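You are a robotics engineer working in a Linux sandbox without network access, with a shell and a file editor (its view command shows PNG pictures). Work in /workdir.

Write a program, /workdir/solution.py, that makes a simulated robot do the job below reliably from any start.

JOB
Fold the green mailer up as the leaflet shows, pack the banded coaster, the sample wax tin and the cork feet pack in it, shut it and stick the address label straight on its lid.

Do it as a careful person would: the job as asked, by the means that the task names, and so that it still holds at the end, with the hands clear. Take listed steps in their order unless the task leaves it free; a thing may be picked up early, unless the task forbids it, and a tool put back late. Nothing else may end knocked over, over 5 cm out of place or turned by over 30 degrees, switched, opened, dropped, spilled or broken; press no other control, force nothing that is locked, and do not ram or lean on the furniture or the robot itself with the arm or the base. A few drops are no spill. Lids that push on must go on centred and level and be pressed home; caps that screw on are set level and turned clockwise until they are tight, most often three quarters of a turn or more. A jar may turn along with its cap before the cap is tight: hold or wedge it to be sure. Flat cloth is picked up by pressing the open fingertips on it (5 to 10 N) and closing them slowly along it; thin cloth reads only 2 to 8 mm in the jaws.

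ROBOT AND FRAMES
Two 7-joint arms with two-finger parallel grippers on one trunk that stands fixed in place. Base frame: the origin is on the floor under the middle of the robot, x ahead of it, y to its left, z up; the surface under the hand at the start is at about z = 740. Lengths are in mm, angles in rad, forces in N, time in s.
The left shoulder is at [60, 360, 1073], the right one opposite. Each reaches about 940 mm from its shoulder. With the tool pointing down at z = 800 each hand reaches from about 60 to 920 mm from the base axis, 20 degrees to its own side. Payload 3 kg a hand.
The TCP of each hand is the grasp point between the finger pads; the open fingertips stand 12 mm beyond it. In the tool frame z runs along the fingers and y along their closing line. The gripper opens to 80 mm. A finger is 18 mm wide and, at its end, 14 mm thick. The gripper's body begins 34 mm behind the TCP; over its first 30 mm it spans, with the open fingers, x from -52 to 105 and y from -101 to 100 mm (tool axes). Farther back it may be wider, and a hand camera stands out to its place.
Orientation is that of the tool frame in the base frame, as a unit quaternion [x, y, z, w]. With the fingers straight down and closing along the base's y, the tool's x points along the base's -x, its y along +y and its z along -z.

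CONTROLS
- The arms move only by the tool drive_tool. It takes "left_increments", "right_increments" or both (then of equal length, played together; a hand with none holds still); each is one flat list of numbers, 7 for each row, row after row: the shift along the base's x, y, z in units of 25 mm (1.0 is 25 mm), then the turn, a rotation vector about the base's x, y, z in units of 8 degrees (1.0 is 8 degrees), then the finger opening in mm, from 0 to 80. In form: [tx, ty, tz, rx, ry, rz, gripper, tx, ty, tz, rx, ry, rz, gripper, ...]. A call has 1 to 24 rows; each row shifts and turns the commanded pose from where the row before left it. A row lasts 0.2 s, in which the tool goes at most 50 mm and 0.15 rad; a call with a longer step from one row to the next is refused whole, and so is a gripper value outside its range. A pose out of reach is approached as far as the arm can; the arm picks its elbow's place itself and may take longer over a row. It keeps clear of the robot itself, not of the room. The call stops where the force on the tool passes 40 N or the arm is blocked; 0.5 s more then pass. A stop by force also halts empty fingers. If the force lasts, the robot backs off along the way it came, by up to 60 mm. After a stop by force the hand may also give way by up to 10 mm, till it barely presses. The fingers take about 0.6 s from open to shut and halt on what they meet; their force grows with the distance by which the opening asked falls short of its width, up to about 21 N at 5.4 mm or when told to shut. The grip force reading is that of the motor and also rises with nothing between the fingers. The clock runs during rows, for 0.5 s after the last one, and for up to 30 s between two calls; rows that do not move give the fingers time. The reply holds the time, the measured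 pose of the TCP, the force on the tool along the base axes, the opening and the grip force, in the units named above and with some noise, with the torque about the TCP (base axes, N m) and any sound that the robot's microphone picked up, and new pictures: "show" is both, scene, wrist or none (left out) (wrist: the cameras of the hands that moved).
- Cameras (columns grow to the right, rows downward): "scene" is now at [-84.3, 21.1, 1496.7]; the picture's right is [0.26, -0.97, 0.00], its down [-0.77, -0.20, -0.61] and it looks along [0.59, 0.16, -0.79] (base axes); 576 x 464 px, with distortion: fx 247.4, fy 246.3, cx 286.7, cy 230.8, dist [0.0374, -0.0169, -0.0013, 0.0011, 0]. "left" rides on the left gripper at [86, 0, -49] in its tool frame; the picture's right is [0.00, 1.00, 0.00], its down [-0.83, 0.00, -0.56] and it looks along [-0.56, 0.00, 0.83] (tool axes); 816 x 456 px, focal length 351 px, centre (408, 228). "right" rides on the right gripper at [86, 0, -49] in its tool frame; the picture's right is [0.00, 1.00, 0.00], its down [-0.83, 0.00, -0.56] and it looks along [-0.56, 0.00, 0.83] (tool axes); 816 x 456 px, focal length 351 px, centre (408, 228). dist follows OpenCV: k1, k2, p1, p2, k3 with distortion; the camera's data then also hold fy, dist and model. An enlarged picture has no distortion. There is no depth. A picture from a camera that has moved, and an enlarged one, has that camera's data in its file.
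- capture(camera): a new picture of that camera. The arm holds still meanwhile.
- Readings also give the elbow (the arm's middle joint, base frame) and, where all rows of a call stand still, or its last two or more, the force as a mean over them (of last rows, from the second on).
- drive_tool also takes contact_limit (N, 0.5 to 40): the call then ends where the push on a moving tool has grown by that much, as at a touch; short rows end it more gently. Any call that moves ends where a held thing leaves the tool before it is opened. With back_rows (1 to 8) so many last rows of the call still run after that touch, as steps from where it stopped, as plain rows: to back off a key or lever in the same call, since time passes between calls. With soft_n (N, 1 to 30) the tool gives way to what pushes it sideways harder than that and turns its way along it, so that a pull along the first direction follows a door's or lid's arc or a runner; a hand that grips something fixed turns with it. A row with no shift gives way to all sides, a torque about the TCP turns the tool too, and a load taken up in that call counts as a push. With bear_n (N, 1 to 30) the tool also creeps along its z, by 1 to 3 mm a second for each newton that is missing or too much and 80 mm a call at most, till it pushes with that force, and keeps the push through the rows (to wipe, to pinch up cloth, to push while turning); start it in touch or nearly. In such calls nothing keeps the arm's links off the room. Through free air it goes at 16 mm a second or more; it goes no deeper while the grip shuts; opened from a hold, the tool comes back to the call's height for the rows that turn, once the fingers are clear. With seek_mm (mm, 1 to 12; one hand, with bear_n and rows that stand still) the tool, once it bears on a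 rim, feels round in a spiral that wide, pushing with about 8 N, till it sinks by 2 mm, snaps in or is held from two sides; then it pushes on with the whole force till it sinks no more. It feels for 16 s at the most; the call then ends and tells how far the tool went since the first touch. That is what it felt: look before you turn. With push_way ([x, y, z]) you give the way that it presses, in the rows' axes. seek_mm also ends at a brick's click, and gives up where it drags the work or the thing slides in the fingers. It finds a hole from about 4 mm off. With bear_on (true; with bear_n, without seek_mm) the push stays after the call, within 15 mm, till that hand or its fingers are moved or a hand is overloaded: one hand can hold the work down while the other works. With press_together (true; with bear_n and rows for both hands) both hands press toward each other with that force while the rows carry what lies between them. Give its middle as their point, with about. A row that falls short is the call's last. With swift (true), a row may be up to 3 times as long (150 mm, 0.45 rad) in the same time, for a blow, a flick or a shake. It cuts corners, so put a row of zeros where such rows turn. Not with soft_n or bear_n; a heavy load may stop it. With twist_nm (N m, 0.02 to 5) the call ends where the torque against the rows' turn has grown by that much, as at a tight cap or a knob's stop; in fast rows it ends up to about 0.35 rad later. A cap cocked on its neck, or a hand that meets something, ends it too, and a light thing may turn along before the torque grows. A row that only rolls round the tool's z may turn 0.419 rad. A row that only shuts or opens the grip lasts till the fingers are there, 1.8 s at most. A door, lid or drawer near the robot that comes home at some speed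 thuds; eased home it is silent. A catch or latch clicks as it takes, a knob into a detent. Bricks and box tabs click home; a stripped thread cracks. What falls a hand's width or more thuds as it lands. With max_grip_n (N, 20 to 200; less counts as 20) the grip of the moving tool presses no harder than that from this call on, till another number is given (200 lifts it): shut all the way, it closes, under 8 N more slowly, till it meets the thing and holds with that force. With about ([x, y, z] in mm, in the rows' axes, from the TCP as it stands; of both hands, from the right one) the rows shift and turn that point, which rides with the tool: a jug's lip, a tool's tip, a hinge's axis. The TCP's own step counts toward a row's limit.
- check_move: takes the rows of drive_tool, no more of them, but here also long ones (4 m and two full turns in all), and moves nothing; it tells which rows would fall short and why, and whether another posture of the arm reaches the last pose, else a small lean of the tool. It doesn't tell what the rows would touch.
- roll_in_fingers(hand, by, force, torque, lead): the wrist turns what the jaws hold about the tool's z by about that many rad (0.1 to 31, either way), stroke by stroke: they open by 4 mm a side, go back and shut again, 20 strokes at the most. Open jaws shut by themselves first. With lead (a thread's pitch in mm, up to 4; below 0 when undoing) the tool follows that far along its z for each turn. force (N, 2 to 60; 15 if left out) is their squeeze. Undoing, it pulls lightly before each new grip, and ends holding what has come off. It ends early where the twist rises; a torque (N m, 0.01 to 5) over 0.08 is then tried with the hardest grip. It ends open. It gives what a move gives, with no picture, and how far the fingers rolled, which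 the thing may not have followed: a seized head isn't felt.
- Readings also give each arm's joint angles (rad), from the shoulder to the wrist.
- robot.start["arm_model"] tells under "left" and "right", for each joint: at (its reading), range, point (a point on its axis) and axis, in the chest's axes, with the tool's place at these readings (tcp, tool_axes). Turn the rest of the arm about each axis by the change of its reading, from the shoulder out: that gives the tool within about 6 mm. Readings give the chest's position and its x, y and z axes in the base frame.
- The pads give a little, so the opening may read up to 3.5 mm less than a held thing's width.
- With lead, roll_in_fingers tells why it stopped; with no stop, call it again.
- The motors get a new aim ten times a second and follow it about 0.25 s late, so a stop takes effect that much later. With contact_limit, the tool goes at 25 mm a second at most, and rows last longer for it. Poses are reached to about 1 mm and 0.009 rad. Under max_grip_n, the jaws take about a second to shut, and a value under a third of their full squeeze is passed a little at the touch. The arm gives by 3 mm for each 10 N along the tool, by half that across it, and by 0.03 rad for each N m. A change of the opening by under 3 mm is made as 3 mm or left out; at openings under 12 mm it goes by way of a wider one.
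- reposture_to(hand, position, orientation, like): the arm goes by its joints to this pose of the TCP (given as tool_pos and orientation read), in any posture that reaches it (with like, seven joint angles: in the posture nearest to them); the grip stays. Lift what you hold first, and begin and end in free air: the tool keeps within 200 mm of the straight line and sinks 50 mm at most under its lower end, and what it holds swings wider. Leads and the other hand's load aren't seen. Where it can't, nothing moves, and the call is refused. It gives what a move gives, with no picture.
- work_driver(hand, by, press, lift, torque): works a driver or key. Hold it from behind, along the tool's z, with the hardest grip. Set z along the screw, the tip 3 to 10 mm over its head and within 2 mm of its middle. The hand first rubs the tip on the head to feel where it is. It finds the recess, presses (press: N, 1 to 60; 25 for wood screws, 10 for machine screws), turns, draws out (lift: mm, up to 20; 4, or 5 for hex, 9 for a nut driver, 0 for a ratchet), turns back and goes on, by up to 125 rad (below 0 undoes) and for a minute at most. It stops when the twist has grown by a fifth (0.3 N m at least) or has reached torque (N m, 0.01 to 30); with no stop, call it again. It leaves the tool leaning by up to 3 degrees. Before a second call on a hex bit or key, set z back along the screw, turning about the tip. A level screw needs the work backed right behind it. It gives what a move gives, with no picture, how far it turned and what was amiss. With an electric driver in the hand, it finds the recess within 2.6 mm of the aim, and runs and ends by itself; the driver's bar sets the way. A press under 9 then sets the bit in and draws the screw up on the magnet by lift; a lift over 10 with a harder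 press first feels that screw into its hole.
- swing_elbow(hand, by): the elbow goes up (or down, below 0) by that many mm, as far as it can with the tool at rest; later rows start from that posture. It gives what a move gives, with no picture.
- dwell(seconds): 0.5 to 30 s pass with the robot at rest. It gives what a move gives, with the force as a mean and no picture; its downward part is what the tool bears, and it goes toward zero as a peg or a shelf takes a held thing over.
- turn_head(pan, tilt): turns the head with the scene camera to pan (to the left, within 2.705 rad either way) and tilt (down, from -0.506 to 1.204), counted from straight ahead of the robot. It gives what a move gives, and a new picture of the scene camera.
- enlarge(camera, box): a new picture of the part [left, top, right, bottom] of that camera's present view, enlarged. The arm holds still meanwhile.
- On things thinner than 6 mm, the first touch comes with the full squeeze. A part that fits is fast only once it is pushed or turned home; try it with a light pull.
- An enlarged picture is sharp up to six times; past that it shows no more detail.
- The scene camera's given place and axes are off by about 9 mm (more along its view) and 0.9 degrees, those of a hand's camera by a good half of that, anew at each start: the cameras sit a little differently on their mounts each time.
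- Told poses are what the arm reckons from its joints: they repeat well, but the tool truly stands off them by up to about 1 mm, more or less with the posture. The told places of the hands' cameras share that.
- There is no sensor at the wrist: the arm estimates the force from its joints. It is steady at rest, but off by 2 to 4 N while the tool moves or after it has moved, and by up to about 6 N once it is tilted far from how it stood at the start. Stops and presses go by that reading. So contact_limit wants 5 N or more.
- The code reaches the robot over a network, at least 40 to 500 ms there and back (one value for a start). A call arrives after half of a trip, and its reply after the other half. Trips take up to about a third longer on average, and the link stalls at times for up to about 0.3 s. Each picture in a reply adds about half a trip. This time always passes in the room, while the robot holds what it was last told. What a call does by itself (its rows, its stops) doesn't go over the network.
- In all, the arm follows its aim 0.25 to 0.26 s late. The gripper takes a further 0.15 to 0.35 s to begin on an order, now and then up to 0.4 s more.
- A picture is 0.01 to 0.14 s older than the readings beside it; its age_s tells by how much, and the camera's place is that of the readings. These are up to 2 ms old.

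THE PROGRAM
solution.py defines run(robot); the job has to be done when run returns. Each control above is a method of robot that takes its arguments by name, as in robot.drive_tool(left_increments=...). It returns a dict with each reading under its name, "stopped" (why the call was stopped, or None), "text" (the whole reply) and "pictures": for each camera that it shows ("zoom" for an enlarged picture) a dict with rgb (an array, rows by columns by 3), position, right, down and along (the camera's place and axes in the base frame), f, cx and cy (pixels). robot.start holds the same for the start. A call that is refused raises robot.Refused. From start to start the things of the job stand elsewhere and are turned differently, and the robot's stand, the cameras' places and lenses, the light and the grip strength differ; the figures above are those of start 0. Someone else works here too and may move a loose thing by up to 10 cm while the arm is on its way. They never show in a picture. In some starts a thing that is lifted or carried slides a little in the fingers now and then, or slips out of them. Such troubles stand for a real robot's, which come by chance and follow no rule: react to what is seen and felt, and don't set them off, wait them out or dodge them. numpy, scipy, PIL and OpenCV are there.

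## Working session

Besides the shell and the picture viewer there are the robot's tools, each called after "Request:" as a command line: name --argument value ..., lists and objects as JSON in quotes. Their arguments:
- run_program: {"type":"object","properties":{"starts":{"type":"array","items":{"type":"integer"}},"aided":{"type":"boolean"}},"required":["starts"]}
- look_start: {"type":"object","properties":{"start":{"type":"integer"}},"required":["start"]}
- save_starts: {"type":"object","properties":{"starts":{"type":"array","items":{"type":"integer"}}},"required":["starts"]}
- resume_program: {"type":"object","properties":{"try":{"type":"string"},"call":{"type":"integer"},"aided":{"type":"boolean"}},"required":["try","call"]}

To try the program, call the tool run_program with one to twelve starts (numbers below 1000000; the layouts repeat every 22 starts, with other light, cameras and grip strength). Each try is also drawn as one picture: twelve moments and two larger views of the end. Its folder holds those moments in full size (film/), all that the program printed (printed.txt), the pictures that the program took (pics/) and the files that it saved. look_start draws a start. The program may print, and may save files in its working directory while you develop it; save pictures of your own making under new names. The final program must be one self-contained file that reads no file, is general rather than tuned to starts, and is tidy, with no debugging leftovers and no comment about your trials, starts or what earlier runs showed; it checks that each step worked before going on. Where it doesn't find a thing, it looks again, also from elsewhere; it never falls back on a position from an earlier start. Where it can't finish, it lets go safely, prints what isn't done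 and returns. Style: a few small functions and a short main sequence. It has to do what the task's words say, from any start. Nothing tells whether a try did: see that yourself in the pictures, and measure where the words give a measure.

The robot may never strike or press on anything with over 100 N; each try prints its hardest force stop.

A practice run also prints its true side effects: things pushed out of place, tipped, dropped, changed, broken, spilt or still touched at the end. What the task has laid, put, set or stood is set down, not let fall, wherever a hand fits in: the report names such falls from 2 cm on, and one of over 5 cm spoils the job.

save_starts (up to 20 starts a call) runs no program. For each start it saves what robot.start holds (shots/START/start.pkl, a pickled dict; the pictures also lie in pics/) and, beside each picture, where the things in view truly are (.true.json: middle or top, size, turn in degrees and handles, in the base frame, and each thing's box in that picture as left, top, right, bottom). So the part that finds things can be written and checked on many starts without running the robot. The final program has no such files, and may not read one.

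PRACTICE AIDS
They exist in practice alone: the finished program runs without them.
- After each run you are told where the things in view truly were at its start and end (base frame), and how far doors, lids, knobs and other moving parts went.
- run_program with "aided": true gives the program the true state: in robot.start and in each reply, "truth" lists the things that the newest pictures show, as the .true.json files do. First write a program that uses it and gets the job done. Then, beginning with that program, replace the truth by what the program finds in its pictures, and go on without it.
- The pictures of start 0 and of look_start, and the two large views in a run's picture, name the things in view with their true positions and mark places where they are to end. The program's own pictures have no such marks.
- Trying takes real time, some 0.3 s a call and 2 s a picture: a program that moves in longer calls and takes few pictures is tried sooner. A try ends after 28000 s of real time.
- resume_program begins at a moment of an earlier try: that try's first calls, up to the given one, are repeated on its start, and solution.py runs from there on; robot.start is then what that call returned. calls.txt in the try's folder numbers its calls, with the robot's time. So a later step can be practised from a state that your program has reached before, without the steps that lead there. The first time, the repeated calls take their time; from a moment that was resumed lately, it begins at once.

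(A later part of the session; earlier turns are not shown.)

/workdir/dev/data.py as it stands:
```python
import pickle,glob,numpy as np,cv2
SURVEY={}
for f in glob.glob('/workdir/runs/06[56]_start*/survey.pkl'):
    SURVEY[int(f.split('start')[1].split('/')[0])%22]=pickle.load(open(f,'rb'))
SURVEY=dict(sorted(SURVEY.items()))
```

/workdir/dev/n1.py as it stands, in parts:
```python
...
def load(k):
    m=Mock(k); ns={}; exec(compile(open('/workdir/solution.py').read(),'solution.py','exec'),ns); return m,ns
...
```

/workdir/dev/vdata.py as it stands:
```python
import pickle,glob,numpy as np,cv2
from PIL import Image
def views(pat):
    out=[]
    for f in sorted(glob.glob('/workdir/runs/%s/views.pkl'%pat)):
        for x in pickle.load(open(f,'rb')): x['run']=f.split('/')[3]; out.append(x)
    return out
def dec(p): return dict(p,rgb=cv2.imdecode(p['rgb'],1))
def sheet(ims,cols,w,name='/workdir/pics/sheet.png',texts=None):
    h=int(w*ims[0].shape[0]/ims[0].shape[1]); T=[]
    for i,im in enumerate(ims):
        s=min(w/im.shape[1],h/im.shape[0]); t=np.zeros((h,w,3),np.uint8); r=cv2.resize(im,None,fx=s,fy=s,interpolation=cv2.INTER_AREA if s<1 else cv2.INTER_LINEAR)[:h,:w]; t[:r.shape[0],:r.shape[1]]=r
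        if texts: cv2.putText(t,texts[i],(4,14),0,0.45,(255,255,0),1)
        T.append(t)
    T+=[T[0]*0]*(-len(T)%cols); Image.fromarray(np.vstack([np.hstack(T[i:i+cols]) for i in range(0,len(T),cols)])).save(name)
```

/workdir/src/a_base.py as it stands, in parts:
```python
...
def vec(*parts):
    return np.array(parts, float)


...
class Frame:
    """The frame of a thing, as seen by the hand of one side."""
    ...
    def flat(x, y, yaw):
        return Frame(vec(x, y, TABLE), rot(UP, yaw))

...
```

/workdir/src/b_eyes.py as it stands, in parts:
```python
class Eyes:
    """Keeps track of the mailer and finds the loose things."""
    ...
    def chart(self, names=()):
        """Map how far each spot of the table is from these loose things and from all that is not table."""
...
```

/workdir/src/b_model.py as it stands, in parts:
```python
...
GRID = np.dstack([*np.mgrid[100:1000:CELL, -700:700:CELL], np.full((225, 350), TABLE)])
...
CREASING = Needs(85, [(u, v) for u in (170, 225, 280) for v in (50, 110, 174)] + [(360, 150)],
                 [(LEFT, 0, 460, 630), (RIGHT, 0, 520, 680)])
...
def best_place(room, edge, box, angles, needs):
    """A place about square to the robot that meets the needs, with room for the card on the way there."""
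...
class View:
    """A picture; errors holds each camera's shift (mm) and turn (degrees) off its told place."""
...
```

```bash
cd /workdir; cut -f1 runs/130_start51/log.txt | sed -n '20,75p' | cut -c1-230; for s in 44 45 48 49 54; do grep -E "lift_front" runs/130_start$s/log.txt | cut -f1 | tail -4 | cut -c1-150; done
```

```text
~29 survey:17  L [ 1 -1  0] 80.1 R [0 0 0] 80.1 
@29 survey locate at [506.57, 56.34, -64.45] err [10.1 14.6 -0.4] mis 898 
STEP 1 call 30 t=59 raise_walls 
@31 raise_walls find coaster [510.5 377.5] -91
@32 raise_walls find tin [748.5 358.5] -90 err [ 0.5 -1.5] -9.0
@33 raise_walls find cork [472.2 538.8] -61 err [ 0.2 -1.2] 1.5
~35 raise_walls:3  L [1 0 1] 80.1 R [ 0 -1  0] 80.1 
~36 raise_walls:3  L [ 1 -1 -2] 0.0 R [-1 -1  0] 80.1 
~37 raise_walls:4  L [ 1 -1 -2] 0.0 R [ 1 -1  0] 80.1 
~38 raise_walls:4  L [ 1 -1 -2] 0.0 R [ 0 -2  2] 69.9 
@38 raise_walls locate at [487.64, 57.66, -63.6] err [ 0.3 -1.4 -0.1] mis 0 
~42 raise_walls/lift_front:2  L [ 1 -1 -2] 0.0 R [ 0 -2  2] 69.9 
~43 raise_walls/lift_front:2  L [ 2 -1 -1] 0.0 R [ 0 -2  2] 69.9 
~44 raise_walls/lift_front:2  L [-5 -8 28] 0.0 R [ 0 -2  2] 69.9 
~45 raise_walls/lift_front:4  L [-5 -8 28] 0.0 R [ 0 -1  2] 69.9 
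~46 raise_walls/lift_front:4  L [-5 -8 28] 0.0 R [ 0 -1  2] 69.9 
~47 raise_walls/lift_front:4  L [-5 -7 28] 0.0 R [ 0 -1  3] 70.2 
~48 raise_walls/lift_front:4  L [-5 -7 28] 0.0 R [ 1 -4  0] 70.2 
~49 raise_walls/lift_front:4  L [-5 -7 28] 0.0 R [ 0 -6  1] 70.7 
~50 raise_walls/lift_front:4  L [-3 -6 26] 0.0 R [ 2 -8  0] 71.0 
~51 raise_walls/lift_front:4  L [-3 -5 26] 0.0 R [  1 -10   1] 71.5 
~52 raise_walls/lift_front:4  L [-3 -2 27] 0.0 R [ 1 -1 -1] 69.9 
~53 raise_walls/lift_front:4  L [-3 -2 28] 0.0 R [ 0  1 -1] 69.9 
~54 raise_walls/lift_front:5  L [-3 -2 27] 0.0 R [1 0 0] 69.9 
~55 raise_walls/lift_front:5  L [-3 -2 28] 0.0 R [ 0 -1  0] 69.9 
~56 raise_walls/lift_front:5  L [-3 -2 28] 0.0 R [ 0 -2  1] 69.9 
~57 raise_walls/lift_front:5  L [-3 -2 27] 0.0 R [ 0 -2  0] 69.9 
~58 raise_walls/lift_front:5  L [-3 -2 27] 0.0 R [ 0 -2  0] 69.9 
~59 raise_walls/lift_front:5  L [-3 -2 27] 0.0 R [ 0 -5  0] 70.5 
~60 raise_walls/lift_front:5  L [-2 -2 27] 0.0 R [-2 -7  1] 71.0 
~61 raise_walls/lift_front:5  L [-3 -2 28] 0.0 R [ 0 -2  0] 70.2 
~62 raise_walls/lift_front:5  L [-2 -2 28] 0.0 R [ 1 -2  0] 40.6 
~63 raise_walls/lift_front:5  L [-3 -2 27] 0.0 R [ 1 -6  5] 2.6 
~64 raise_walls/lift_front:9  L [-3 -2 28] 0.0 R [ 1 -3  3] 2.6 
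~65 raise_walls/lift_front:10  L [-2 -2 27] 0.0 R [ 0 -1  2] 15.6 
~66 raise_walls/lift_front:11  L [-3 -2 28] 0.0 R [-3  9  1] 5.5 
#67 NOTE raise_walls/lift_front:12 ['stopped in row 1 (left hand): the force on the tool passed its limit at 40 N (the readings are from after the stop); the commanded pose is now the measured one']
#67 raise_walls/lift_front:12 | BW=6 FW=52 | [487, 57, 748] -64.0 6 L [3 0 0] 0.0 R [-1  1  2] 2.9 
SNAG 70 a move was stopped: stopped in row 1 (left hand): the force on the tool passed its limit at 40 N (the readings are from after the stop); the commanded pose is now the measured one | BW=6 FW=52 | [487, 57, 748] -64.0 5 L [3
Trouble: a move was stopped: stopped in row 1 (left hand): the force on the tool passed its limit at 40 N (the readings are from after the stop); the commanded pose is now the measured one
~72 let_go:10  L [ 3  1 -2] 14.0 R [0 0 2] 2.9 
~73 let_go:11  L [ 1  0 -2] 14.0 R [-1  0  2] 2.6 
~74 let_go:10  L [ 1  1 -2] 14.0 R [-1 -1 -1] 16.6 
~75 let_go:11  L [ 1  1 -1] 14.0 R [ 0  1 -1] 16.6 
~76 let_go:13  L [ 2  2 -2] 14.0 R [0 1 0] 16.6 
~77 let_go:13  L [2 1 0] 14.0 R [-1 -1 -1] 16.6 
@77  locate at [489.48, 56.93, -63.27] mis 18087 
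Trouble: the mailer does not look as it should
~79 let_go:13  L [2 1 0] 14.0 R [-1 -1 -1] 16.6 
~80 let_go:13  L [2 1 0] 14.0 R [-1 -1 -1] 16.6 
@80  locate at [489.49, 56.87, -63.26] mis 18067 
Trouble: the mailer does not look as it should
~82 let_go:13  L [2 1 0] 14.0 R [-1 -1 -1] 16.6 
~83 let_go:13  L [2 1 0] 14.0 R [-1 -1 -1] 16.6 
Not done: raise the front and the back wall; fold the left ears in; fold the right ears in; roll the right wall over; roll the left wall over; pack the coaster; pack the tin; pack the cork feet; fold the left wing in; fold the rig
END t=149 calls=83
~66 raise_walls/lift_front:9  L [-2  0 27] 0.0 R [ 6 -5  2] 2.6 
~67 raise_walls/lift_front:10  L [-2  0 28] 0.0 R [ 2 -1 -1] 15.8 
~68 raise_walls/lift_front:11  L [-2 -1 28] 0.0 R [-1  8  0] 5.0 
~69 raise_walls/lift_front:12  L [0 1 0] 0.0 R [2 0 0] 2.6 
~73 raise_walls/lift_front:9  L [-2  0 27] 0.0 R [-1 -2  1] 2.5 
~74 raise_walls/lift_front:10  L [-2 -1 27] 0.0 R [-1  1 -1] 15.6 
~75 raise_walls/lift_front:11  L [-3 -1 28] 0.0 R [-2 11  0] 3.8 
~76 raise_walls/lift_front:12  L [ 0 -1 -2] 0.0 R [-1  1  2] 2.7 
~67 raise_walls/lift_front:9  L [ 0 -1 27] 0.0 R [ 3 -1  2] 2.8 
~68 raise_walls/lift_front:10  L [-1 -1 28] 0.0 R [ 1 -2  0] 15.6 
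~69 raise_walls/lift_front:11  L [-1 -1 28] 0.0 R [ 0  7 -1] 5.8 
~70 raise_walls/lift_front:12  L [-1  0  0] 0.0 R [2 1 0] 2.8 
~72 raise_walls/lift_front:9  L [-2  4 27] 0.0 R [-2  2  4] 2.8 
~73 raise_walls/lift_front:10  L [-2  4 27] 0.0 R [ 0 -2  1] 16.0 
~74 raise_walls/lift_front:11  L [-2  3 28] 0.0 R [-2 12  1] 4.0 
~75 raise_walls/lift_front:12  L [ 0  2 -2] 0.0 R [1 0 2] 2.8 
~68 raise_walls/lift_front:9  L [-2 -1 27] 0.0 R [-2 -2  4] 2.6 
~69 raise_walls/lift_front:10  L [-1  0 26] 0.0 R [  5 -19  18] 16.7 
~70 raise_walls/lift_front:11  L [-1 -1 27] 0.0 R [1 3 3] 2.6 
~71 raise_walls/lift_front:12  L [ 0 -1 -1] 0.0 R [ 1 -1  3] 2.4 
```

```bash
cd /workdir; ls runs/130_start45 | head -30; cut -f1 runs/130_start45/log.txt | grep -A60 "^STEP 9" | cut -c1-210; cat mock.sh; ls dev
```

```text
calls.txt
film
film.png
log.txt
pics
printed.txt
solution.py
views.pkl
z01.png
z02.png
z03.png
z04.png
STEP 9 call 339 t=644 crease_lid 
~341 crease_lid/hold_front:2  L [ 0 -1 -2] 80.0 R [ 1 -1  1] 36.1 
~342 crease_lid/hold_front:2  L [ 0 -1 -2] 80.0 R [0 0 0] 50.2 
@342 crease_lid/hold_front locate at [451.69, 32.5, -90.25] err [-0.4  0.7 -0.2] mis 0 FW89 BW89 
~345 crease_lid/hold_front:4  L [ 1 -1 -2] 80.0 R [ 1 -1  3] 50.2 
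~346 crease_lid/hold_front:5  L [ 1 -1 -2] 80.0 R [ 0 -1  3] 2.7 
@346 crease_lid locate at [450.9, 31.94, -89.5] err [ 0.3 -1.1  0. ] mis 0 FW90 BW89 
#349 crease_lid/shift_mailer:4 | BW=90 FW=90 LFE=90 LIW=89 RFE=90 RIW=91 ROW=90 RWT=88 | [507, 152, 742] -81.0 0 L [ 0 -1 -1] 80.0 R [1 0 2] 2.5 
@350 crease_lid locate at [505.99, 151.52, -80.94] err [ 0.3 -1.3  0.2] mis 22 FW90 BW90 
~353 crease_lid/crease_wing:5  L [-1 -3 -2] 80.0 R [0 0 2] 2.5 
~354 crease_lid/crease_wing:5  L [ 0 -1 -2] 20.2 R [ 0 -1  2] 2.5 
~355 crease_lid/crease_wing:6  L [-3 -1 -2] 70.2 R [1 0 1] 2.5 
~356 crease_lid/crease_wing:7  L [-2 -1 -2] 10.0 R [ 5 -2  3] 2.5 
~358 crease_lid/crease_wing:9  L [ 0 -1 -2] 70.0 R [ 1 -2  0] 2.5 
~359 crease_lid:13  L [ 0 -2 -4] 70.0 R [-1  0 -2] 2.5 
~360 crease_lid:13  L [1 0 0] 70.0 R [ 0  0 -1] 2.5 
~361 crease_lid:16  L [ 1 -1  0] 70.0 R [-1  0 -1] 35.5 
~362 crease_lid:17  L [ 0 -1 -1] 70.0 R [0 0 1] 35.5 
~363 crease_lid:18  L [ 0 -1  0] 70.0 R [ 0 -1 -1] 35.5 
~364 crease_lid:18  L [ 0 -1 -1] 70.0 R [ 0  0 -1] 35.5 
@364 crease_lid locate at [507.26, 151.97, -80.95] err [0.1 0.2 0. ] mis 0 FW=88 BW=90 LLW94 
STEP 10 call 365 t=690 crease_lid 
~366 crease_lid/hold_front:2  L [-1  0 -2] 70.0 R [ 0  0 -1] 35.5 
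~367 crease_lid/hold_front:2  L [ 0 -1  0] 49.9 R [1 1 0] 35.5 
@367 crease_lid/hold_front locate at [507.67, 152.6, -80.78] err [-0.5  0.5  0.2] mis 0 FW90 BW91 LLW94 
~370 crease_lid/hold_front:4  L [ 0 -1  0] 49.9 R [-1  0  0] 35.5 
~371 crease_lid/hold_front:5  L [ 0 -1  0] 2.5 R [-1  0  1] 35.5 
@371 crease_lid locate at [506.44, 152.46, -80.74] err [-0.3 -0.3 -0. ] mis 0 FW90 BW91 LLW94 
~374 crease_lid/crease_wing:5  L [0 0 0] 2.5 R [ 0 -1  0] 35.5 
#375 NOTE crease_lid/crease_wing:5 ['the right wrist leant on something, up to 13 N', 'stopped in row 5 (right hand): the arm was blocked; the commanded pose is now the measured one']
#375 crease_lid/crease_wing:5 | BW=91 FW=90 LIW=90 LOW=90 LWT=90 RIW=92 RWT=88 | [507, 152, 742] -81.0 0 L [-1 -1  4] 2.5 R [-1 -1  0] 19.6 
SNAG 378 a move was stopped: stopped in row 5 (right hand): the arm was blocked; the commanded pose is now the measured one | BW=91 FW=90 LIW=90 LOW=90 LWT=90 RFE=90 RIW=92 RWT=88 | [507, 152, 742] -81.0 0 L [-
Trouble: a move was stopped: stopped in row 5 (right hand): the arm was blocked; the commanded pose is now the measured one
~380 let_go:10  L [ 0 -1 -1] 16.5 R [-1 -2 -1] 19.6 
~381 let_go:11  L [ 0 -1 -1] 16.5 R [-2 -2  0] 19.6 
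~382 let_go:10  L [ 0 -1 -1] 16.5 R [-2 -1 -1] 33.6 
~383 let_go:11  L [ 0 -1 -2] 16.5 R [-2 -2  0] 33.6 
~384 let_go:13  L [ 1  0 -1] 16.5 R [-1 -1  0] 33.6 
~385 let_go:13  L [-1  0 -1] 16.5 R [ 0 -1  0] 33.6 
@385  locate at [499.65, 151.55, -81.55] err [ 0.4 -0.4  0.4] mis 0 FW=88 BW=90 LLW94 
~387 crease_lid/hold_front:2  L [ 0  1 -1] 16.5 R [ 0 -1  0] 33.6 
~388 crease_lid/hold_front:2  L [ 0  0 -2] 50.5 R [-1 -2 -2] 33.6 
@388 crease_lid/hold_front locate at [500.55, 152.19, -81.24] err [-0.1  0.6  0.5] mis 0 FW89 BW90 LLW94 
~391 crease_lid/hold_front:4  L [ 1 -1  0] 50.5 R [-1 -1 -1] 33.6 
~392 crease_lid/hold_front:5  L [ 1 -1  0] 2.5 R [-1 -1 -1] 33.6 
@392 crease_lid locate at [499.48, 151.91, -81.52] err [ 0.  -0.3  0.2] mis 0 FW89 BW90 LLW94 
~395 crease_lid/crease_wing:5  L [-1  0 -1] 2.4 R [ 0 -1  1] 33.6 
~396 crease_lid/crease_wing:5  L [-1 -1  0] 2.4 R [-2 -1  0] 19.6 
~397 crease_lid/crease_wing:6  L [-2  0  0] 2.4 R [ 0 -1  1] 70.2 
~398 crease_lid/crease_wing:7  L [-3 -1  0] 2.4 R [ 2 -2  1] 10.5 
~400 crease_lid/crease_wing:9  L [ 0 -2  2] 2.4 R [-1 -2  0] 70.5 
~401 crease_lid/crease_tuck:2  L [ 1 -2 -1] 2.4 R [ 0 -1  0] 70.5 
~402 crease_lid/crease_tuck:2  L [ 0 -1  0] 2.4 R [ 2 -2  0] 70.5 
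~403 crease_lid/crease_tuck:2  L [ 1 -1 -1] 2.4 R [1 1 0] 40.5 
~404 crease_lid/crease_tuck:3  L [-1 -2  3] 2.4 R [ 1 -2  2] 40.5 
~405 crease_lid/crease_tuck:4  L [ 0 -1  0] 2.4 R [ 1 -2  2] 2.7 
~406 crease_lid/crease_tuck:5  L [1 2 0] 2.4 R [-3 -4  0] 2.5 
~408 crease_lid/crease_tuck:7  L [-2 -1  1] 2.4 R [ 0 -2 -2] 49.9 
~409 crease_lid:13  L [ 0  0 -1] 2.4 R [-3 -1 -2] 49.9 
~410 crease_lid:13  L [ 0  0 -1] 2.4 R [ 0 -1 -1] 49.9 
#411 crease_lid/shift_mailer:4 | BW=89 FW=90 LIW=90 LOW=90 LWT=90 RFE=90 RIW=92 ROW=90 RWT=87 | [531, 61, 742] -90.0 0 L [0 0 1] 2.4 R [0 0 1] 49.9 
#!/bin/bash
# mock.sh layouts|all steps
OMP_NUM_THREADS=1 python3 /workdir/dev/mock.py "${1:-all}" $2 | sed -E 's/prepare_side\/?//g; s/raise_walls\/?//g; s/first_wall\/?//g; s/second_wall\/?//g; s/crease_/c_/g' | grep -v '^$'
arm.py
cal.py
data.py
e1.py
e2.py
e3.py
e4.py
e5.py
e6.py
env.py
f1.py
f2.py
f3.py
f4.py
f5.py
g1.py
g2.py
g3.py
geo.py
h1.py
h2.py
i1.py
i2.py
i3.py
i4.py
i5.py
i6.py
i7.py
i8.py
j1.py
j2.py
j3.py
k0.py
k1.py
k2.py
k3.py
k4.py
k5.py
k6.py
k7.py
k8.py
k9.py
kin.py
l2.sh
last.sh
lay.py
lb.py
ld.py
lib0.py
lib1.py
look.py
m1.py
m2.py
m3.py
m4.py
m5.py
m6.py
m7.py
mk.sh
mock.py
n1.py
n2.py
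n3.py
n4.py
pin.py
pk.py
pl.py
plan.py
pp.py
rect.py
sheet.py
st.py
survey.py
sw.py
t1.py
t2.py
things.py
v1.py
v2.py
v3.py
v4.py
v5.py
v6.py
v7.py
v8.py
v9.py
vdata.py
vs.py
```

```bash
cd /workdir; cat dev/mock.py; cat src/mock_eyes.py
```

```text
"""dry run: python3 dev/mock.py layouts [file]; reports reach, arm gaps and clutter"""
import sys,io,os,numpy as np,contextlib,traceback
sys.path.insert(0,'/workdir/dev')
from arm import *
from data import SURVEY
def rz(d): return Rot.from_euler('z',d,degrees=True).as_matrix()
def solid(t,tent=False):
    a,b,c=t['size']; z0,z1=t['foot_top_z']
    g=np.array([(x,y,z) for x in np.linspace(-a/2,a/2,int(a/12)+2) for y in np.linspace(-b/2,b/2,int(b/12)+2) for z in np.linspace(0,z1-z0,int((z1-z0)/12)+2)])
    if tent: g=g[abs(abs(g[:,1])-(b/2)*(1-g[:,2]/c))<7]
    else: g=g[(abs(g[:,0])>a/2-1)|(abs(g[:,1])>b/2-1)|(g[:,2]>z1-z0-1)]
    return g@rz(t['yaw']).T+np.array([*t['centre'][:2],z0])
def parts(w):
    return {'f+':(-9,9,w/2,w/2+14,-10,12),'f-':(-9,9,-w/2-14,-w/2,-10,12),'F+':(-10,10,w/2,w/2+24,-36,-10),'F-':(-10,10,-w/2-24,-w/2,-36,-10),
       'body':(-23,23,-101,101,-60,-35),'Body':(-31,31,-101,101,-103,-60),'block':(-53,-30,-17,17,-86,-47),'cam':(30,110,-15,15,-88,-49)}
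for _m in MOD.values(): _m['rng']=_m['rng']+[0.08,-0.08]
def mn(h,p,R,q,n=12):
    q=np.array(q,float); m=MOD[h]
    for it in range(n):
        P,A,t,T=fk(h,q); e=np.r_[(p-t)/300,Rot.from_matrix(R@T.T).as_rotvec()]
        if np.linalg.norm(e)<1e-4: break
        J=np.vstack([np.cross(A,t-P).T/300,A.T]); d=J.T@np.linalg.solve(J@J.T+1e-4*np.eye(6),e)
        out=(q+d<m['rng'][:,0])|(q+d>m['rng'][:,1])
        if out.any(): J[:,out]=0; d=J.T@np.linalg.solve(J@J.T+1e-3*np.eye(6),e)
        q=np.clip(q+d*min(1,0.3/max(1e-9,abs(d).max())),*m['rng'].T)
    return q,np.linalg.norm(e)*300
class Refused(Exception): pass
class Mock:
    Refused=Refused; mock=True
    def __init__(s,k):
        S=SURVEY[k]; s.k=k; s.T={n:dict(t,name=n) for n,t in S['things'].items()}; s.st=S['start']; s.tag='start'; s.bad={}; s.t=0; s.n=0
        s.q={h:np.array(s.st[h+'_joint angles']) for h in MOD}; s.cmd={h:fk(h,s.q[h])[2:] for h in MOD}; s.w={h:80. for h in MOD}
        T=s.T; s.C={'leaf':solid(T['mailer leaflet'],True),'feed':solid(T['label feeder']),'stand':solid(T['coaster stand']),'coas':solid(dict(T['coaster stand'],size=[14,96,99],foot_top_z=[740,839])),
          'tin':solid(T['sample wax tin']),'cork':solid(T['cork feet pack']),'label':solid(T['address label'])}
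        s.start=dict(s.reply(),arm_model=AM)
    def reply(s,**kw):
        r={'stopped':None,'text':'','time':s.t,'chest position':[0,0,1073],'chest axes':np.eye(3).tolist(),'truth':list(s.T.values()),'head pan, tilt':[0,0.9],'pictures':{},**kw}; s.n+=1
        for h,q in s.q.items():
            P,A,t,T=fk(h,q); r.update({h+'_tool_pos':t.tolist(),h+'_orientation':Rot.from_matrix(T).as_quat().tolist(),h+'_contact_force':[0,0,0],h+'_moment':[0,0,0],h+'_grip_width':s.width(h),h+'_grasp_force':0,h+'_joint angles':q.round(3).tolist()})
        return r
    def width(s,h):
        f=sys._getframe()
        while f:
            L=f.f_locals
            if h=='left' and s.w[h]==0 and f.f_code.co_filename=='solution.py' and 'name' in L and 'width' in L:
                s.C.pop(L['name'][:4],None); return L['width']-1
            if h=='left' and f.f_code.co_name=='over_mailer': return 11
            f=f.f_back
        return 71.6 if s.w[h]==70 else max(s.w[h],2.5)
    def flag(s,kind,v):
        k=(s.tag,kind); s.bad[k]=min(s.bad.get(k,1e9),v)
    def check(s,hands):
        g=gap(s.q['left'],s.q['right'])[0]
        if g[0]<5: s.flag('gap:'+g[1]+'/'+g[2],g[0])
        for h in hands:
            q=s.q[h]; P,A,t,T=fk(h,q); K=caps(h,q); m=np.minimum(q-MOD[h]['rng'][:,0],MOD[h]['rng'][:,1]-q)
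            if m.min()<0.03 and s.driving: s.flag(h[0]+':j%d'%(m.argmin()+1),m.min())
            sv=np.linalg.svd(np.vstack([np.cross(A,t-P).T/300,A.T]))[1][-1]
            if sv<0.13 and s.driving: s.flag(h[0]+':sing',sv)
            r=np.linalg.norm(P[5]-P[1])
            if r<300 and s.driving: s.flag(h[0]+':r',r)
            B=np.array(list(parts(s.w[h]).values()),float); names=list(parts(0))
            low=min(min(a[2],b[2])-r for n,(a,b,r) in K.items() if n not in('body','cam','fing','base'))
            low=min(low,min((t+T@[x,y,z])[2] for b in B[4:] for x in b[:2] for y in b[2:4] for z in b[4:]))
            own=min((segd(*K[a][:2],*K[b][:2])-K[a][2]-K[b][2],a+'/'+b) for a in ('base','sh','upper') for b in ('wrist','l6','l7','body','cam'))
            if own[0]<5: s.flag(h[0]+':own '+own[1],own[0])
            if low<745: s.flag(h[0]+':table',low-740)
            for n,X in s.C.items():
                if np.linalg.norm(X.mean(0)-t)>650: continue
                L=(X-t)@T; d=np.maximum(B[:,None,::2]-L,L-B[:,None,1::2]); d=(np.linalg.norm(np.maximum(d,0),axis=2)+np.minimum(d.max(2),0)).min(1); best=(d.min(),names[d.argmin()])
                for c in ('elbow','fore','bulge','wrist','l6','l7'):
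                    a,b,r=K[c]; u=np.clip((X-a)@(b-a)/((b-a)@(b-a)),0,1)[:,None]; best=min(best,(np.linalg.norm(X-a-u*(b-a),axis=1).min()-r,c))
                if best[0]<10 and not (best[1][0] in 'fF' and best[1]!='fore' and ('pick' in s.tag or 'take_label' in s.tag)): s.flag(h[0]+':'+n+'/'+best[1],best[0])
    def drive_tool(s,left_increments=None,right_increments=None,**kw):
        s.driving=True; R={h:np.reshape(x,(-1,7)) for h,x in (('left',left_increments),('right',right_increments)) if x}; n=max(map(len,R.values())); assert n<=24
        for i in range(n):
            for h,rows in R.items():
                r=rows[i]; p,Q=s.cmd[h]; assert np.linalg.norm(r[:3])<=2.001 and np.linalg.norm(r[3:6])*np.radians(8)<=0.1501 and 0<=r[6]<=80
                s.cmd[h]=p+25*r[:3],Rot.from_rotvec(np.radians(8*r[3:6])).as_matrix()@Q; s.w[h]=r[6]
                s.q[h],e=mn(h,*s.cmd[h],s.q[h])
                if e>2: s.flag(h[0]+':MISS',-e)
            if any(abs(rows[i][:6]).max()>0 for rows in R.values()) and (i%2 or i==n-1): s.check(R)
        s.t+=0.2*n+0.5
        return s.reply(**({'heard':'click, click'} if 'bear_n' in kw else {}))
    def reposture_to(s,hand,position,orientation,like):
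        s.driving=False; R=Rot.from_quat(orientation).as_matrix(); q,e=mn(hand,np.array(position),R,like,40); q0=s.q[hand]; p0=fk(hand,q0)[2]; p=np.array(position)
        if e>2: raise Refused('no posture')
        for u in np.linspace(0,1,12)[1:]:
            s.q[hand]=q0+(q-q0)*u; t=fk(hand,s.q[hand])[2]; (t[2]>min(p[2],p0[2])-60 and s.check([hand])); a=np.clip((t-p0)@(p-p0)/max(1,(p-p0)@(p-p0)),0,1); off=np.linalg.norm(t-p0-a*(p-p0))
            if off>300: s.flag(hand[0]+':swing',-off)
            if t[2]<min(p[2],p0[2])-150 and s.n>4: s.flag(hand[0]+':sink',t[2]-min(p[2],p0[2]))
        s.cmd[hand]=p,R; s.t+=3; return s.reply()
    def dwell(s,seconds): s.t+=seconds; return s.reply()
    def turn_head(s,pan,tilt): return s.capture('scene')
    def pic(s): return dict(rgb=np.zeros((8,8,3),np.uint8),position=np.array([0,0,1500.]),right=np.array([0,-1,0.]),down=np.array([-1,0,0.]),along=np.array([0,0,-1.]),f=250,cx=200,cy=200)
    def capture(s,camera): return s.reply(pictures={camera:s.pic()})
    def enlarge(s,camera,box): return s.reply(pictures={'zoom':s.pic()})
def one(k,src,steps):
    m=Mock(k if isinstance(k,int) else 2); ns={}; err=''; m.steps=steps; m.notes=[]
    if not isinstance(k,int): m.T['green mailer']=dict(centre=k[:2],yaw=k[2]); m.C={}
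    try: exec(compile(src,'solution.py','exec'),ns); ns['run'](m)
    except Exception: err=traceback.format_exc()[-500:]
    by={}
    for (tag,kind),v in m.bad.items():
        if tag[0].isdigit(): by.setdefault(tag,[]).append('%s %.*f'%(kind,2*(':j' in kind or 'sing' in kind),v))
    return 'L%s %s '%(k,' '.join(m.notes))+'; '.join('%s> %s'%(t,', '.join(v)) for t,v in by.items())+('\n'+err if err else '')
if __name__=='__main__':
    import multiprocessing as mp
    ks=list(SURVEY) if sys.argv[1]=='all' else eval('['+sys.argv[1]+']'); src=''.join(open('/workdir/src/'+f).read() for f in ('a_base.py','b_model.py','b_eyes.py','c_steps.py','mock_eyes.py'))
    steps=eval('['+sys.argv[2]+']') if len(sys.argv)>2 else range(1,20)
    with mp.Pool(2) as P:
        for r in P.starmap(one,[(k,src,steps) for k in ks]): print(r)

import sys
class Eyes:
    def __init__(s, rig):
        s.rig = rig; T = s.T = rig.robot.T; m = T['green mailer']; s.box = Frame.flat(*m['centre'][:2], m['yaw']); s.angles = dict.fromkeys(CREASES, 0); s.places = {}; s.edge = min(m['centre'][0] - 130, T['mailer leaflet']['centre'][0] - 375)
    def locate(s, side=RIGHT, **a): s.angles.update({part(n, side): v for n, v in a.items()}); return s.box
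    def demand(s, *a, **k): pass
    def recheck(s): pass
    def stayed(s): return True
    def find(s, name):
        t = s.T[dict(coaster='coaster stand', tin='sample wax tin', cork='cork feet pack', label='address label')[name]]
        yaw = -90 if name == 'tin' else (t['yaw'] + 180) % 180 - 180
        s.places[name] = Frame.flat(*t['centre'][:2], yaw); return s.places[name]
    def chart(s, names=()):
        T = s.T; free = np.ones(GRID.shape[:2], np.uint8)
        for n in ['mailer leaflet', 'label feeder', 'coaster stand'] + [dict(tin='sample wax tin', cork='cork feet pack')[x] for x in names if x != 'coaster']:
            t = T[n]; L = Frame.flat(*t['centre'][:2], t['yaw']).local(GRID); a, b = t['size'][:2]
            if s.rig.robot.C: free[(np.hypot(L[..., 0], L[..., 1]) < 23) if 'tin' in n else (abs(L[..., 0]) < a / 2) & (abs(L[..., 1]) < b / 2)] = 0
        free[GRID[..., 0] > T['mailer leaflet']['centre'][0] + 125] = 0
        s.room = CELL * (cv2.distanceTransform(free, cv2.DIST_L2, 5) - cv2.distanceTransform(1 - free, cv2.DIST_L2, 5))
    def refine(s, name, place): return place
    def confirm(s, name, place): return place
class Tagged:
    def __init__(s, m): s.m = m
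    def __getattr__(s, n):
        f = sys._getframe(1); out = []
        while f and f.f_code.co_name not in ('run', '_run', 'main'):
            if 'self' not in f.f_locals and 's' not in f.f_locals and f.f_code.co_name not in ('attempt', '<lambda>'): out.append((f.f_code.co_name, f.f_lineno - f.f_code.co_firstlineno))
            f = f.f_back
        w = out[::-1][:2]
        s.m.tag = STAGE + '/'.join(n for n, _ in w) + (':%d' % w[-1][1] if w else '')
        return getattr(s.m, n)
STAGE = ''
_bp = best_place
def best_place(*a):
    b = _bp(*a); NOTES.append('(%d,%d,%d)' % (*b.origin[:2], round(b.yaw))); return b
def run(robot):
    global NOTES
    NOTES = robot.notes
    global STAGE
    rig = Rig(Tagged(robot)); let_go(rig); eyes = Eyes(rig); eyes.find('coaster')
    for k, (_, step, *d) in enumerate(STEPS):
        if k in robot.steps:
            STAGE = '%d.' % k; step(rig, eyes, *d)
```

View /workdir/runs/130_start45/film.png

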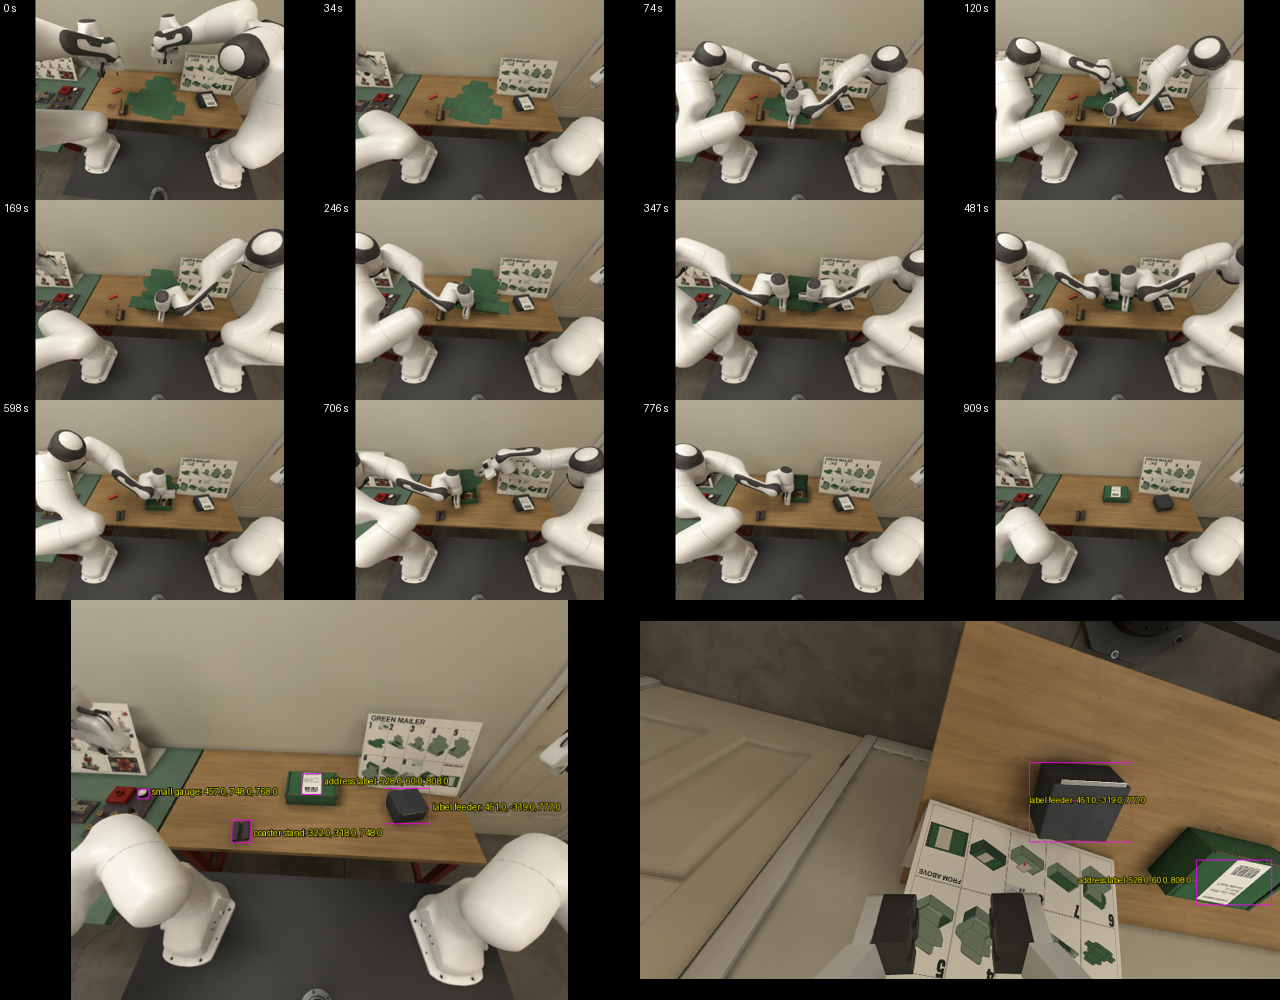

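```bash
cd /workdir; python3 - <<'E'
import sys; sys.path.insert(0,'dev')
from data import SURVEY
for k,S in SURVEY.items():
    T=S['things']; f=lambda n:(*[int(x) for x in T[n]['centre'][:2]],int(T[n]['yaw']))
    print(k,'mailer',f('green mailer'),'leaf',f('mailer leaflet'),'feed',f('label feeder'),'stand',f('coaster stand'),'tin',f('sample wax tin')[:2],'cork',f('cork feet pack'))
print(T['mailer leaflet']['size'],T['label feeder']['size'],T['coaster stand']['size'])
E
time ./mock.sh all 1,5,9,10,11; cat dev/env.py
```

```text
0 mailer (469, 180, -64) leaf (672, -260, -90) feed (434, -215, -100) stand (320, 432, -54) tin (639, 539) cork (426, 489, -139)
1 mailer (410, 85, -99) leaf (650, -335, -94) feed (451, -319, -77) stand (322, 318, -80) tin (341, 425) cork (503, 432, 126)
2 mailer (491, 54, -98) leaf (722, -357, -90) feed (471, -302, -97) stand (525, 348, -113) tin (662, 256) cork (572, 501, 42)
3 mailer (497, -46, -65) leaf (782, -448, -90) feed (579, -427, -112) stand (434, 243, -110) tin (462, 342) cork (631, 312, -113)
4 mailer (387, 52, -81) leaf (673, -351, -88) feed (466, -357, -120) stand (392, 388, -64) tin (553, 413) cork (515, 297, 0)
5 mailer (527, -107, -69) leaf (782, -448, -90) feed (525, -476, -102) stand (553, 321, -91) tin (553, 146) cork (635, 195, -90)
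6 mailer (411, 77, -110) leaf (665, -352, -87) feed (471, -348, -95) stand (440, 392, -77) tin (311, 281) cork (729, 258, -16)
7 mailer (489, 59, -64) leaf (763, -297, -88) feed (522, -289, -59) stand (512, 380, -91) tin (748, 360) cork (472, 540, 27)
8 mailer (521, -11, -75) leaf (757, -406, -93) feed (464, -408, -124) stand (477, 285, -102) tin (613, 237) cork (812, 240, 109)
9 mailer (404, 36, -80) leaf (732, -348, -90) feed (541, -319, -77) stand (400, 398, -97) tin (706, 224) cork (719, 389, 110)
10 mailer (556, -48, -72) leaf (832, -398, -90) feed (552, -380, -78) stand (490, 275, -84) tin (720, 340) cork (725, 265, -153)
11 mailer (512, -67, -75) leaf (829, -447, -90) feed (555, -416, -114) stand (560, 291, -66) tin (700, 229) cork (837, 168, -4)
[420.0, 193.0, 265.0] [120.0, 118.0, 75.0] [60.0, 80.0, 16.0]
L0 (417,160,-96) (467,120,-99) (432,150,-99) (497,110,-93) 10.c_lid/c_wing:5> r:leaf/body 9
L1 (435,105,-93) (445,35,-96) (390,55,-93) (495,45,-93) 
L2 (447,44,-90) (477,34,-90) (432,54,-90) (517,44,-90) 9.c_lid/c_wing:5> l:coas/cam -0; 9.c_lid/c_wing:6> l:coas/cam 4; 9.c_lid/c_wing:9> l:coas/cam 8
L3 (467,-56,-99) (507,-76,-90) (492,-6,-90) (487,-6,-90) 
L4 (377,72,-90) (427,2,-93) (382,52,-90) (467,2,-93) 
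L5 (447,-47,-93) (497,-97,-81) (492,-67,-90) (497,-57,-90) 1.overbend_front:5> r:r 293; 1.:13> r:r 299
L6 (431,77,-90) (421,7,-93) (386,27,-90) (461,-13,-93) 10.c_lid/c_wing:5> r:leaf/body 7
L7 (409,79,-90) (489,69,-90) (474,89,-90) (529,59,-90) 9.c_lid/c_wing:6> l:coas/cam 5; 9.c_lid/c_wing:9> l:coas/cam 5
L8 (492,-11,-93) (492,-31,-90) (477,-31,-90) (482,-31,-90) 
L9 (404,66,-90) (454,26,-90) (449,106,-90) (524,46,-90) 
L10 (496,-18,-93) (556,-28,-90) (541,-18,-90) (536,-18,-90) 
L11 (432,53,-90) (482,-37,-90) (497,-37,-90) (492,-37,-90) 
"""envelope of the hands about the mailer"""
import sys; sys.path.insert(0,'/workdir/dev')
import mock; from mock import *
PTS=[]
def check(s,hands):
    for h in hands:
        P,A,t,T=fk(h,s.q[h])
        for b in parts(s.w[h]).values():
            for x in b[:2]:
                for y in np.linspace(*b[2:4],5):
                    for z in b[4:]: p=t+T@[x,y,z]; PTS.append((s.tag,h,30-p[1],p[0]-490,p[2]-740))
Mock.check=check
src=''.join(open('/workdir/src/'+f).read() for f in ('a_base.py','b_model.py','b_eyes.py','c_steps.py','mock_eyes.py'))
print(one((490,30,-90),src,eval(sys.argv[1])))
X=np.array([p[2:] for p in PTS]); tag=np.array([p[0]+p[1][0] for p in PTS])
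ve=X[:,1]-X[:,2]*96.5/265
for u in range(100,360,30):
    m=(X[:,0]>=u)&(X[:,0]<u+30)&(X[:,2]<265)
    if m.any(): i=np.where(m)[0][ve[m].argmax()]; print('leaf u',u,'v',round(ve[i]),'z',round(X[i,2]),tag[i])
for sg,hgt in ((1,78),):
  for v in range(-160,200,40):
    m=(X[:,1]>=v)&(X[:,1]<v+40)&(X[:,2]<hgt)
    if m.any(): i=np.where(m)[0][(sg*X[m,0]).argmax()]; print('side',sg,'v',v,'u',round(X[i,0]),'z',round(X[i,2]),tag[i])
real	1m13.721s
user	2m17.106s
sys	0m6.554s
```

```bash
cd /workdir; grep "^STEP 9" runs/130_start45/log.txt | cut -f2 | cut -c1-420; ls runs/130_start45/pics | tail -50 | head -50 | tr '\n' ' '; grep -nE "^(33[89]|34[0-3]) " runs/130_start45/calls.txt | cut -c1-160; cat dev/look.py
```

```text
 {'edge': 232, 'errors': {'scene': [1.13, 2.509, -10.47, 0.317, 0.081, -0.365], 'left': [0.428, -4.28, 0.114, 0.197, -0.071, 0.375], 'right': [1.383, 1.911, 7.946, -0.102, 0.035, 0.384]}, 'box': [451.3, 31.88, -89.61], 'angles': {('front', 0): 87.7, ('back', 0): 89.0, ('lid', 0): 0.0, ('tuck', 0): 0.0, ('front_ear', -1): 90.0, ('back_ear', -1): 90.0, ('outer', -1): 90.0, ('top', -1): 90.0, ('inner', -1): 90.0, ('wing
396_right.json 396_right.png 399_zoom.json 399_zoom.png 400_right.json 400_right.png 402_scene.json 402_scene.png 403_zoom.json 403_zoom.png 404_right.json 404_right.png 417_zoom.json 417_zoom.png 421_zoom.json 421_zoom.png 422_left.json 422_left.png 425_zoom.json 425_zoom.png 426_left.json 426_left.png 429_scene.json 429_scene.png 430_zoom.json 430_zoom.png 431_scene.json 431_scene.png 432_zoom.json 432_zoom.png 439_zoom.json 439_zoom.png 442_zoom.json 442_zoom.png 443_left.json 443_left.png 446_zoom.json 446_zoom.png 447_left.json 447_left.png 466_scene.json 466_scene.png 471_zoom.json 471_zoom.png 483_zoom.json 483_zoom.png 484_zoom.json 484_zoom.png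 505_zoom.json 505_zoom.png 338:338 641.0 s drive_tool
339:339 644.2 s reposture_to
340:340 644.4 s enlarge
341:341 648.0 s reposture_to
342:342 649.9 s drive_tool
343:343 650.1 s enlarge
"""look.py RUN call,call,... [cols width]: pictures of logged looks"""
from vdata import *
import sys
V=views(sys.argv[1]+'*'); cs=[int(c) for c in sys.argv[2].split(',')]; ims=[];tx=[]
for x in V:
    if x['call'] in cs:
        for c,p in x['pics']: ims.append(dec(p)['rgb']); tx.append('%d %s'%(x['call'],c))
sheet(ims,int(sys.argv[3]) if len(sys.argv)>3 else 3,int(sys.argv[4]) if len(sys.argv)>4 else 600,texts=tx)
```

```bash
cd /workdir; ls runs/130_start45/pics | grep png | tr '\n' ' ' | cut -c1-2500; echo; cat dev/vdata.py; cat dev/sheet.py; cat runs/130_start45/pics/396_right.json | head -c 600
```

```text
000_left.png 000_right.png 000_scene.png 008_scene.png 009_zoom.png 014_left.png 016_left.png 019_left.png 021_left.png 029_right.png 031_right.png 034_right.png 036_right.png 040_zoom.png 041_zoom.png 042_zoom.png 043_zoom.png 044_zoom.png 051_zoom.png 052_left.png 053_right.png 096_scene.png 114_scene.png 122_zoom.png 126_zoom.png 127_right.png 130_zoom.png 131_right.png 154_zoom.png 157_zoom.png 158_left.png 162_zoom.png 163_left.png 199_zoom.png 203_zoom.png 204_right.png 212_zoom.png 213_left.png 214_right.png 220_zoom.png 221_left.png 222_right.png 230_zoom.png 231_left.png 232_right.png 236_scene.png 237_zoom.png 254_zoom.png 258_zoom.png 259_right.png 262_zoom.png 263_right.png 277_zoom.png 278_left.png 279_right.png 296_zoom.png 297_zoom.png 300_left.png 318_zoom.png 319_left.png 327_zoom.png 328_left.png 329_left.png 332_zoom.png 336_left.png 339_scene.png 340_zoom.png 345_zoom.png 346_zoom.png 349_left.png 357_zoom.png 358_left.png 364_zoom.png 365_left.png 366_left.png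 369_zoom.png 372_left.png 380_zoom.png 381_left.png 387_zoom.png 388_left.png 389_left.png 392_zoom.png 395_zoom.png 396_right.png 399_zoom.png 400_right.png 402_scene.png 403_zoom.png 404_right.png 417_zoom.png 421_zoom.png 422_left.png 425_zoom.png 426_left.png 429_scene.png 430_zoom.png 431_scene.png 432_zoom.png 439_zoom.png 442_zoom.png 443_left.png 446_zoom.png 447_left.png 466_scene.png 471_zoom.png 483_zoom.png 484_zoom.png 505_zoom.png 

import pickle,glob,numpy as np,cv2
from PIL import Image
def views(pat):
    out=[]
    for f in sorted(glob.glob('/workdir/runs/%s/views.pkl'%pat)):
        for x in pickle.load(open(f,'rb')): x['run']=f.split('/')[3]; out.append(x)
    return out
def dec(p): return dict(p,rgb=cv2.imdecode(p['rgb'],1))
def sheet(ims,cols,w,name='/workdir/pics/sheet.png',texts=None):
    h=int(w*ims[0].shape[0]/ims[0].shape[1]); T=[]
    for i,im in enumerate(ims):
        s=min(w/im.shape[1],h/im.shape[0]); t=np.zeros((h,w,3),np.uint8); r=cv2.resize(im,None,fx=s,fy=s,interpolation=cv2.INTER_AREA if s<1 else cv2.INTER_LINEAR)[:h,:w]; t[:r.shape[0],:r.shape[1]]=r
        if texts: cv2.putText(t,texts[i],(4,14),0,0.45,(255,255,0),1)
        T.append(t)
    T+=[T[0]*0]*(-len(T)%cols); Image.fromarray(np.vstack([np.hstack(T[i:i+cols]) for i in range(0,len(T),cols)])).save(name)
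import sys,glob,numpy as np
from PIL import Image
d=sorted(glob.glob('/workdir/runs/*'))[-int(sys.argv[1]) if len(sys.argv)>1 else -1]
pat=sys.argv[2] if len(sys.argv)>2 else 'z*.png'
fs=sorted(glob.glob(d+'/'+pat)); n=len(fs); c=min(n,3 if n!=4 else 2) if n<=9 else 4
ims=[Image.open(f) for f in fs]; w=480 if c<4 else 400; h=int(w*max(i.height/i.width for i in ims))
S=Image.new('RGB',(c*w,h*((n+c-1)//c)))
for k,i in enumerate(ims): S.paste(i.resize((w,int(w*i.height/i.width)),Image.LANCZOS),(k%c*w,k//c*h))
S.save('/workdir/pics/sheet.png')
{"position": [387.8, -129.8, 910.9], "right": [-1.0, -0.0065, 0.0014], "down": [-0.0045, 0.8261, 0.5636], "along": [-0.0049, 0.5635, -0.8261], "f": 351.1, "cx": 408.0, "cy": 228.0, "age_s": 0.028}
```

```bash
cd /workdir; cat > dev/rp.py <<'E'
"""replay helpers: program namespace, Eyes restored from a run's STEP line, saved pictures"""
import json,glob,numpy as np,cv2,re
from PIL import Image
N={}; exec(''.join(open('/workdir/src/'+f).read() for f in ('a_base.py','b_model.py','b_eyes.py','c_steps.py')),N); globals().update({k:v for k,v in N.items() if k[0]!='_'})
def pic(d,name):
    p=json.load(open('%s/pics/%s.json'%(d,name))); p['rgb']=np.array(Image.open('%s/pics/%s.png'%(d,name)).convert('RGB')); return p
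def restore(d,step):
    l=[x for x in open(d+'/log.txt') if x.startswith('STEP %d '%step)][-1]; S=eval(l.split('\t')[1])
    e=Eyes.__new__(Eyes); e.errors={a:vec(*b) for a,b in S['errors'].items()}; e.box=Frame.flat(*S['box']); e.angles=S['angles']; e.edge=S['edge']; e.room=np.ones(GRID.shape[:2]); e.places={}; e.seen={}
    return e
E
cat > dev/q1.py <<'E'
from rp import *
d='/workdir/runs/130_start45'; e=restore(d,9); p=pic(d,'392_zoom'); e.overview=lambda *a: View(p,'scene',e.errors); e.chart()
b=best_place(e.room,e.edge,e.box,e.angles,CREASING); print(b.origin,b.yaw,e.edge)
im=np.uint8(np.clip(e.room*2+100,0,255))[::-1,::-1]; im=cv2.resize(cv2.cvtColor(im,cv2.COLOR_GRAY2RGB),None,fx=2,fy=2); im[cv2.resize(np.uint8(e.room<=0)[::-1,::-1],None,fx=2,fy=2)>0]=(150,0,0)
Image.fromarray(np.hstack([im,cv2.resize(p['rgb'],(560,450))])).save('/workdir/pics/q1.png')
E
cd dev; python3 q1.py
```

```text
[497.   131.88 740.  ] -87.0 232
```

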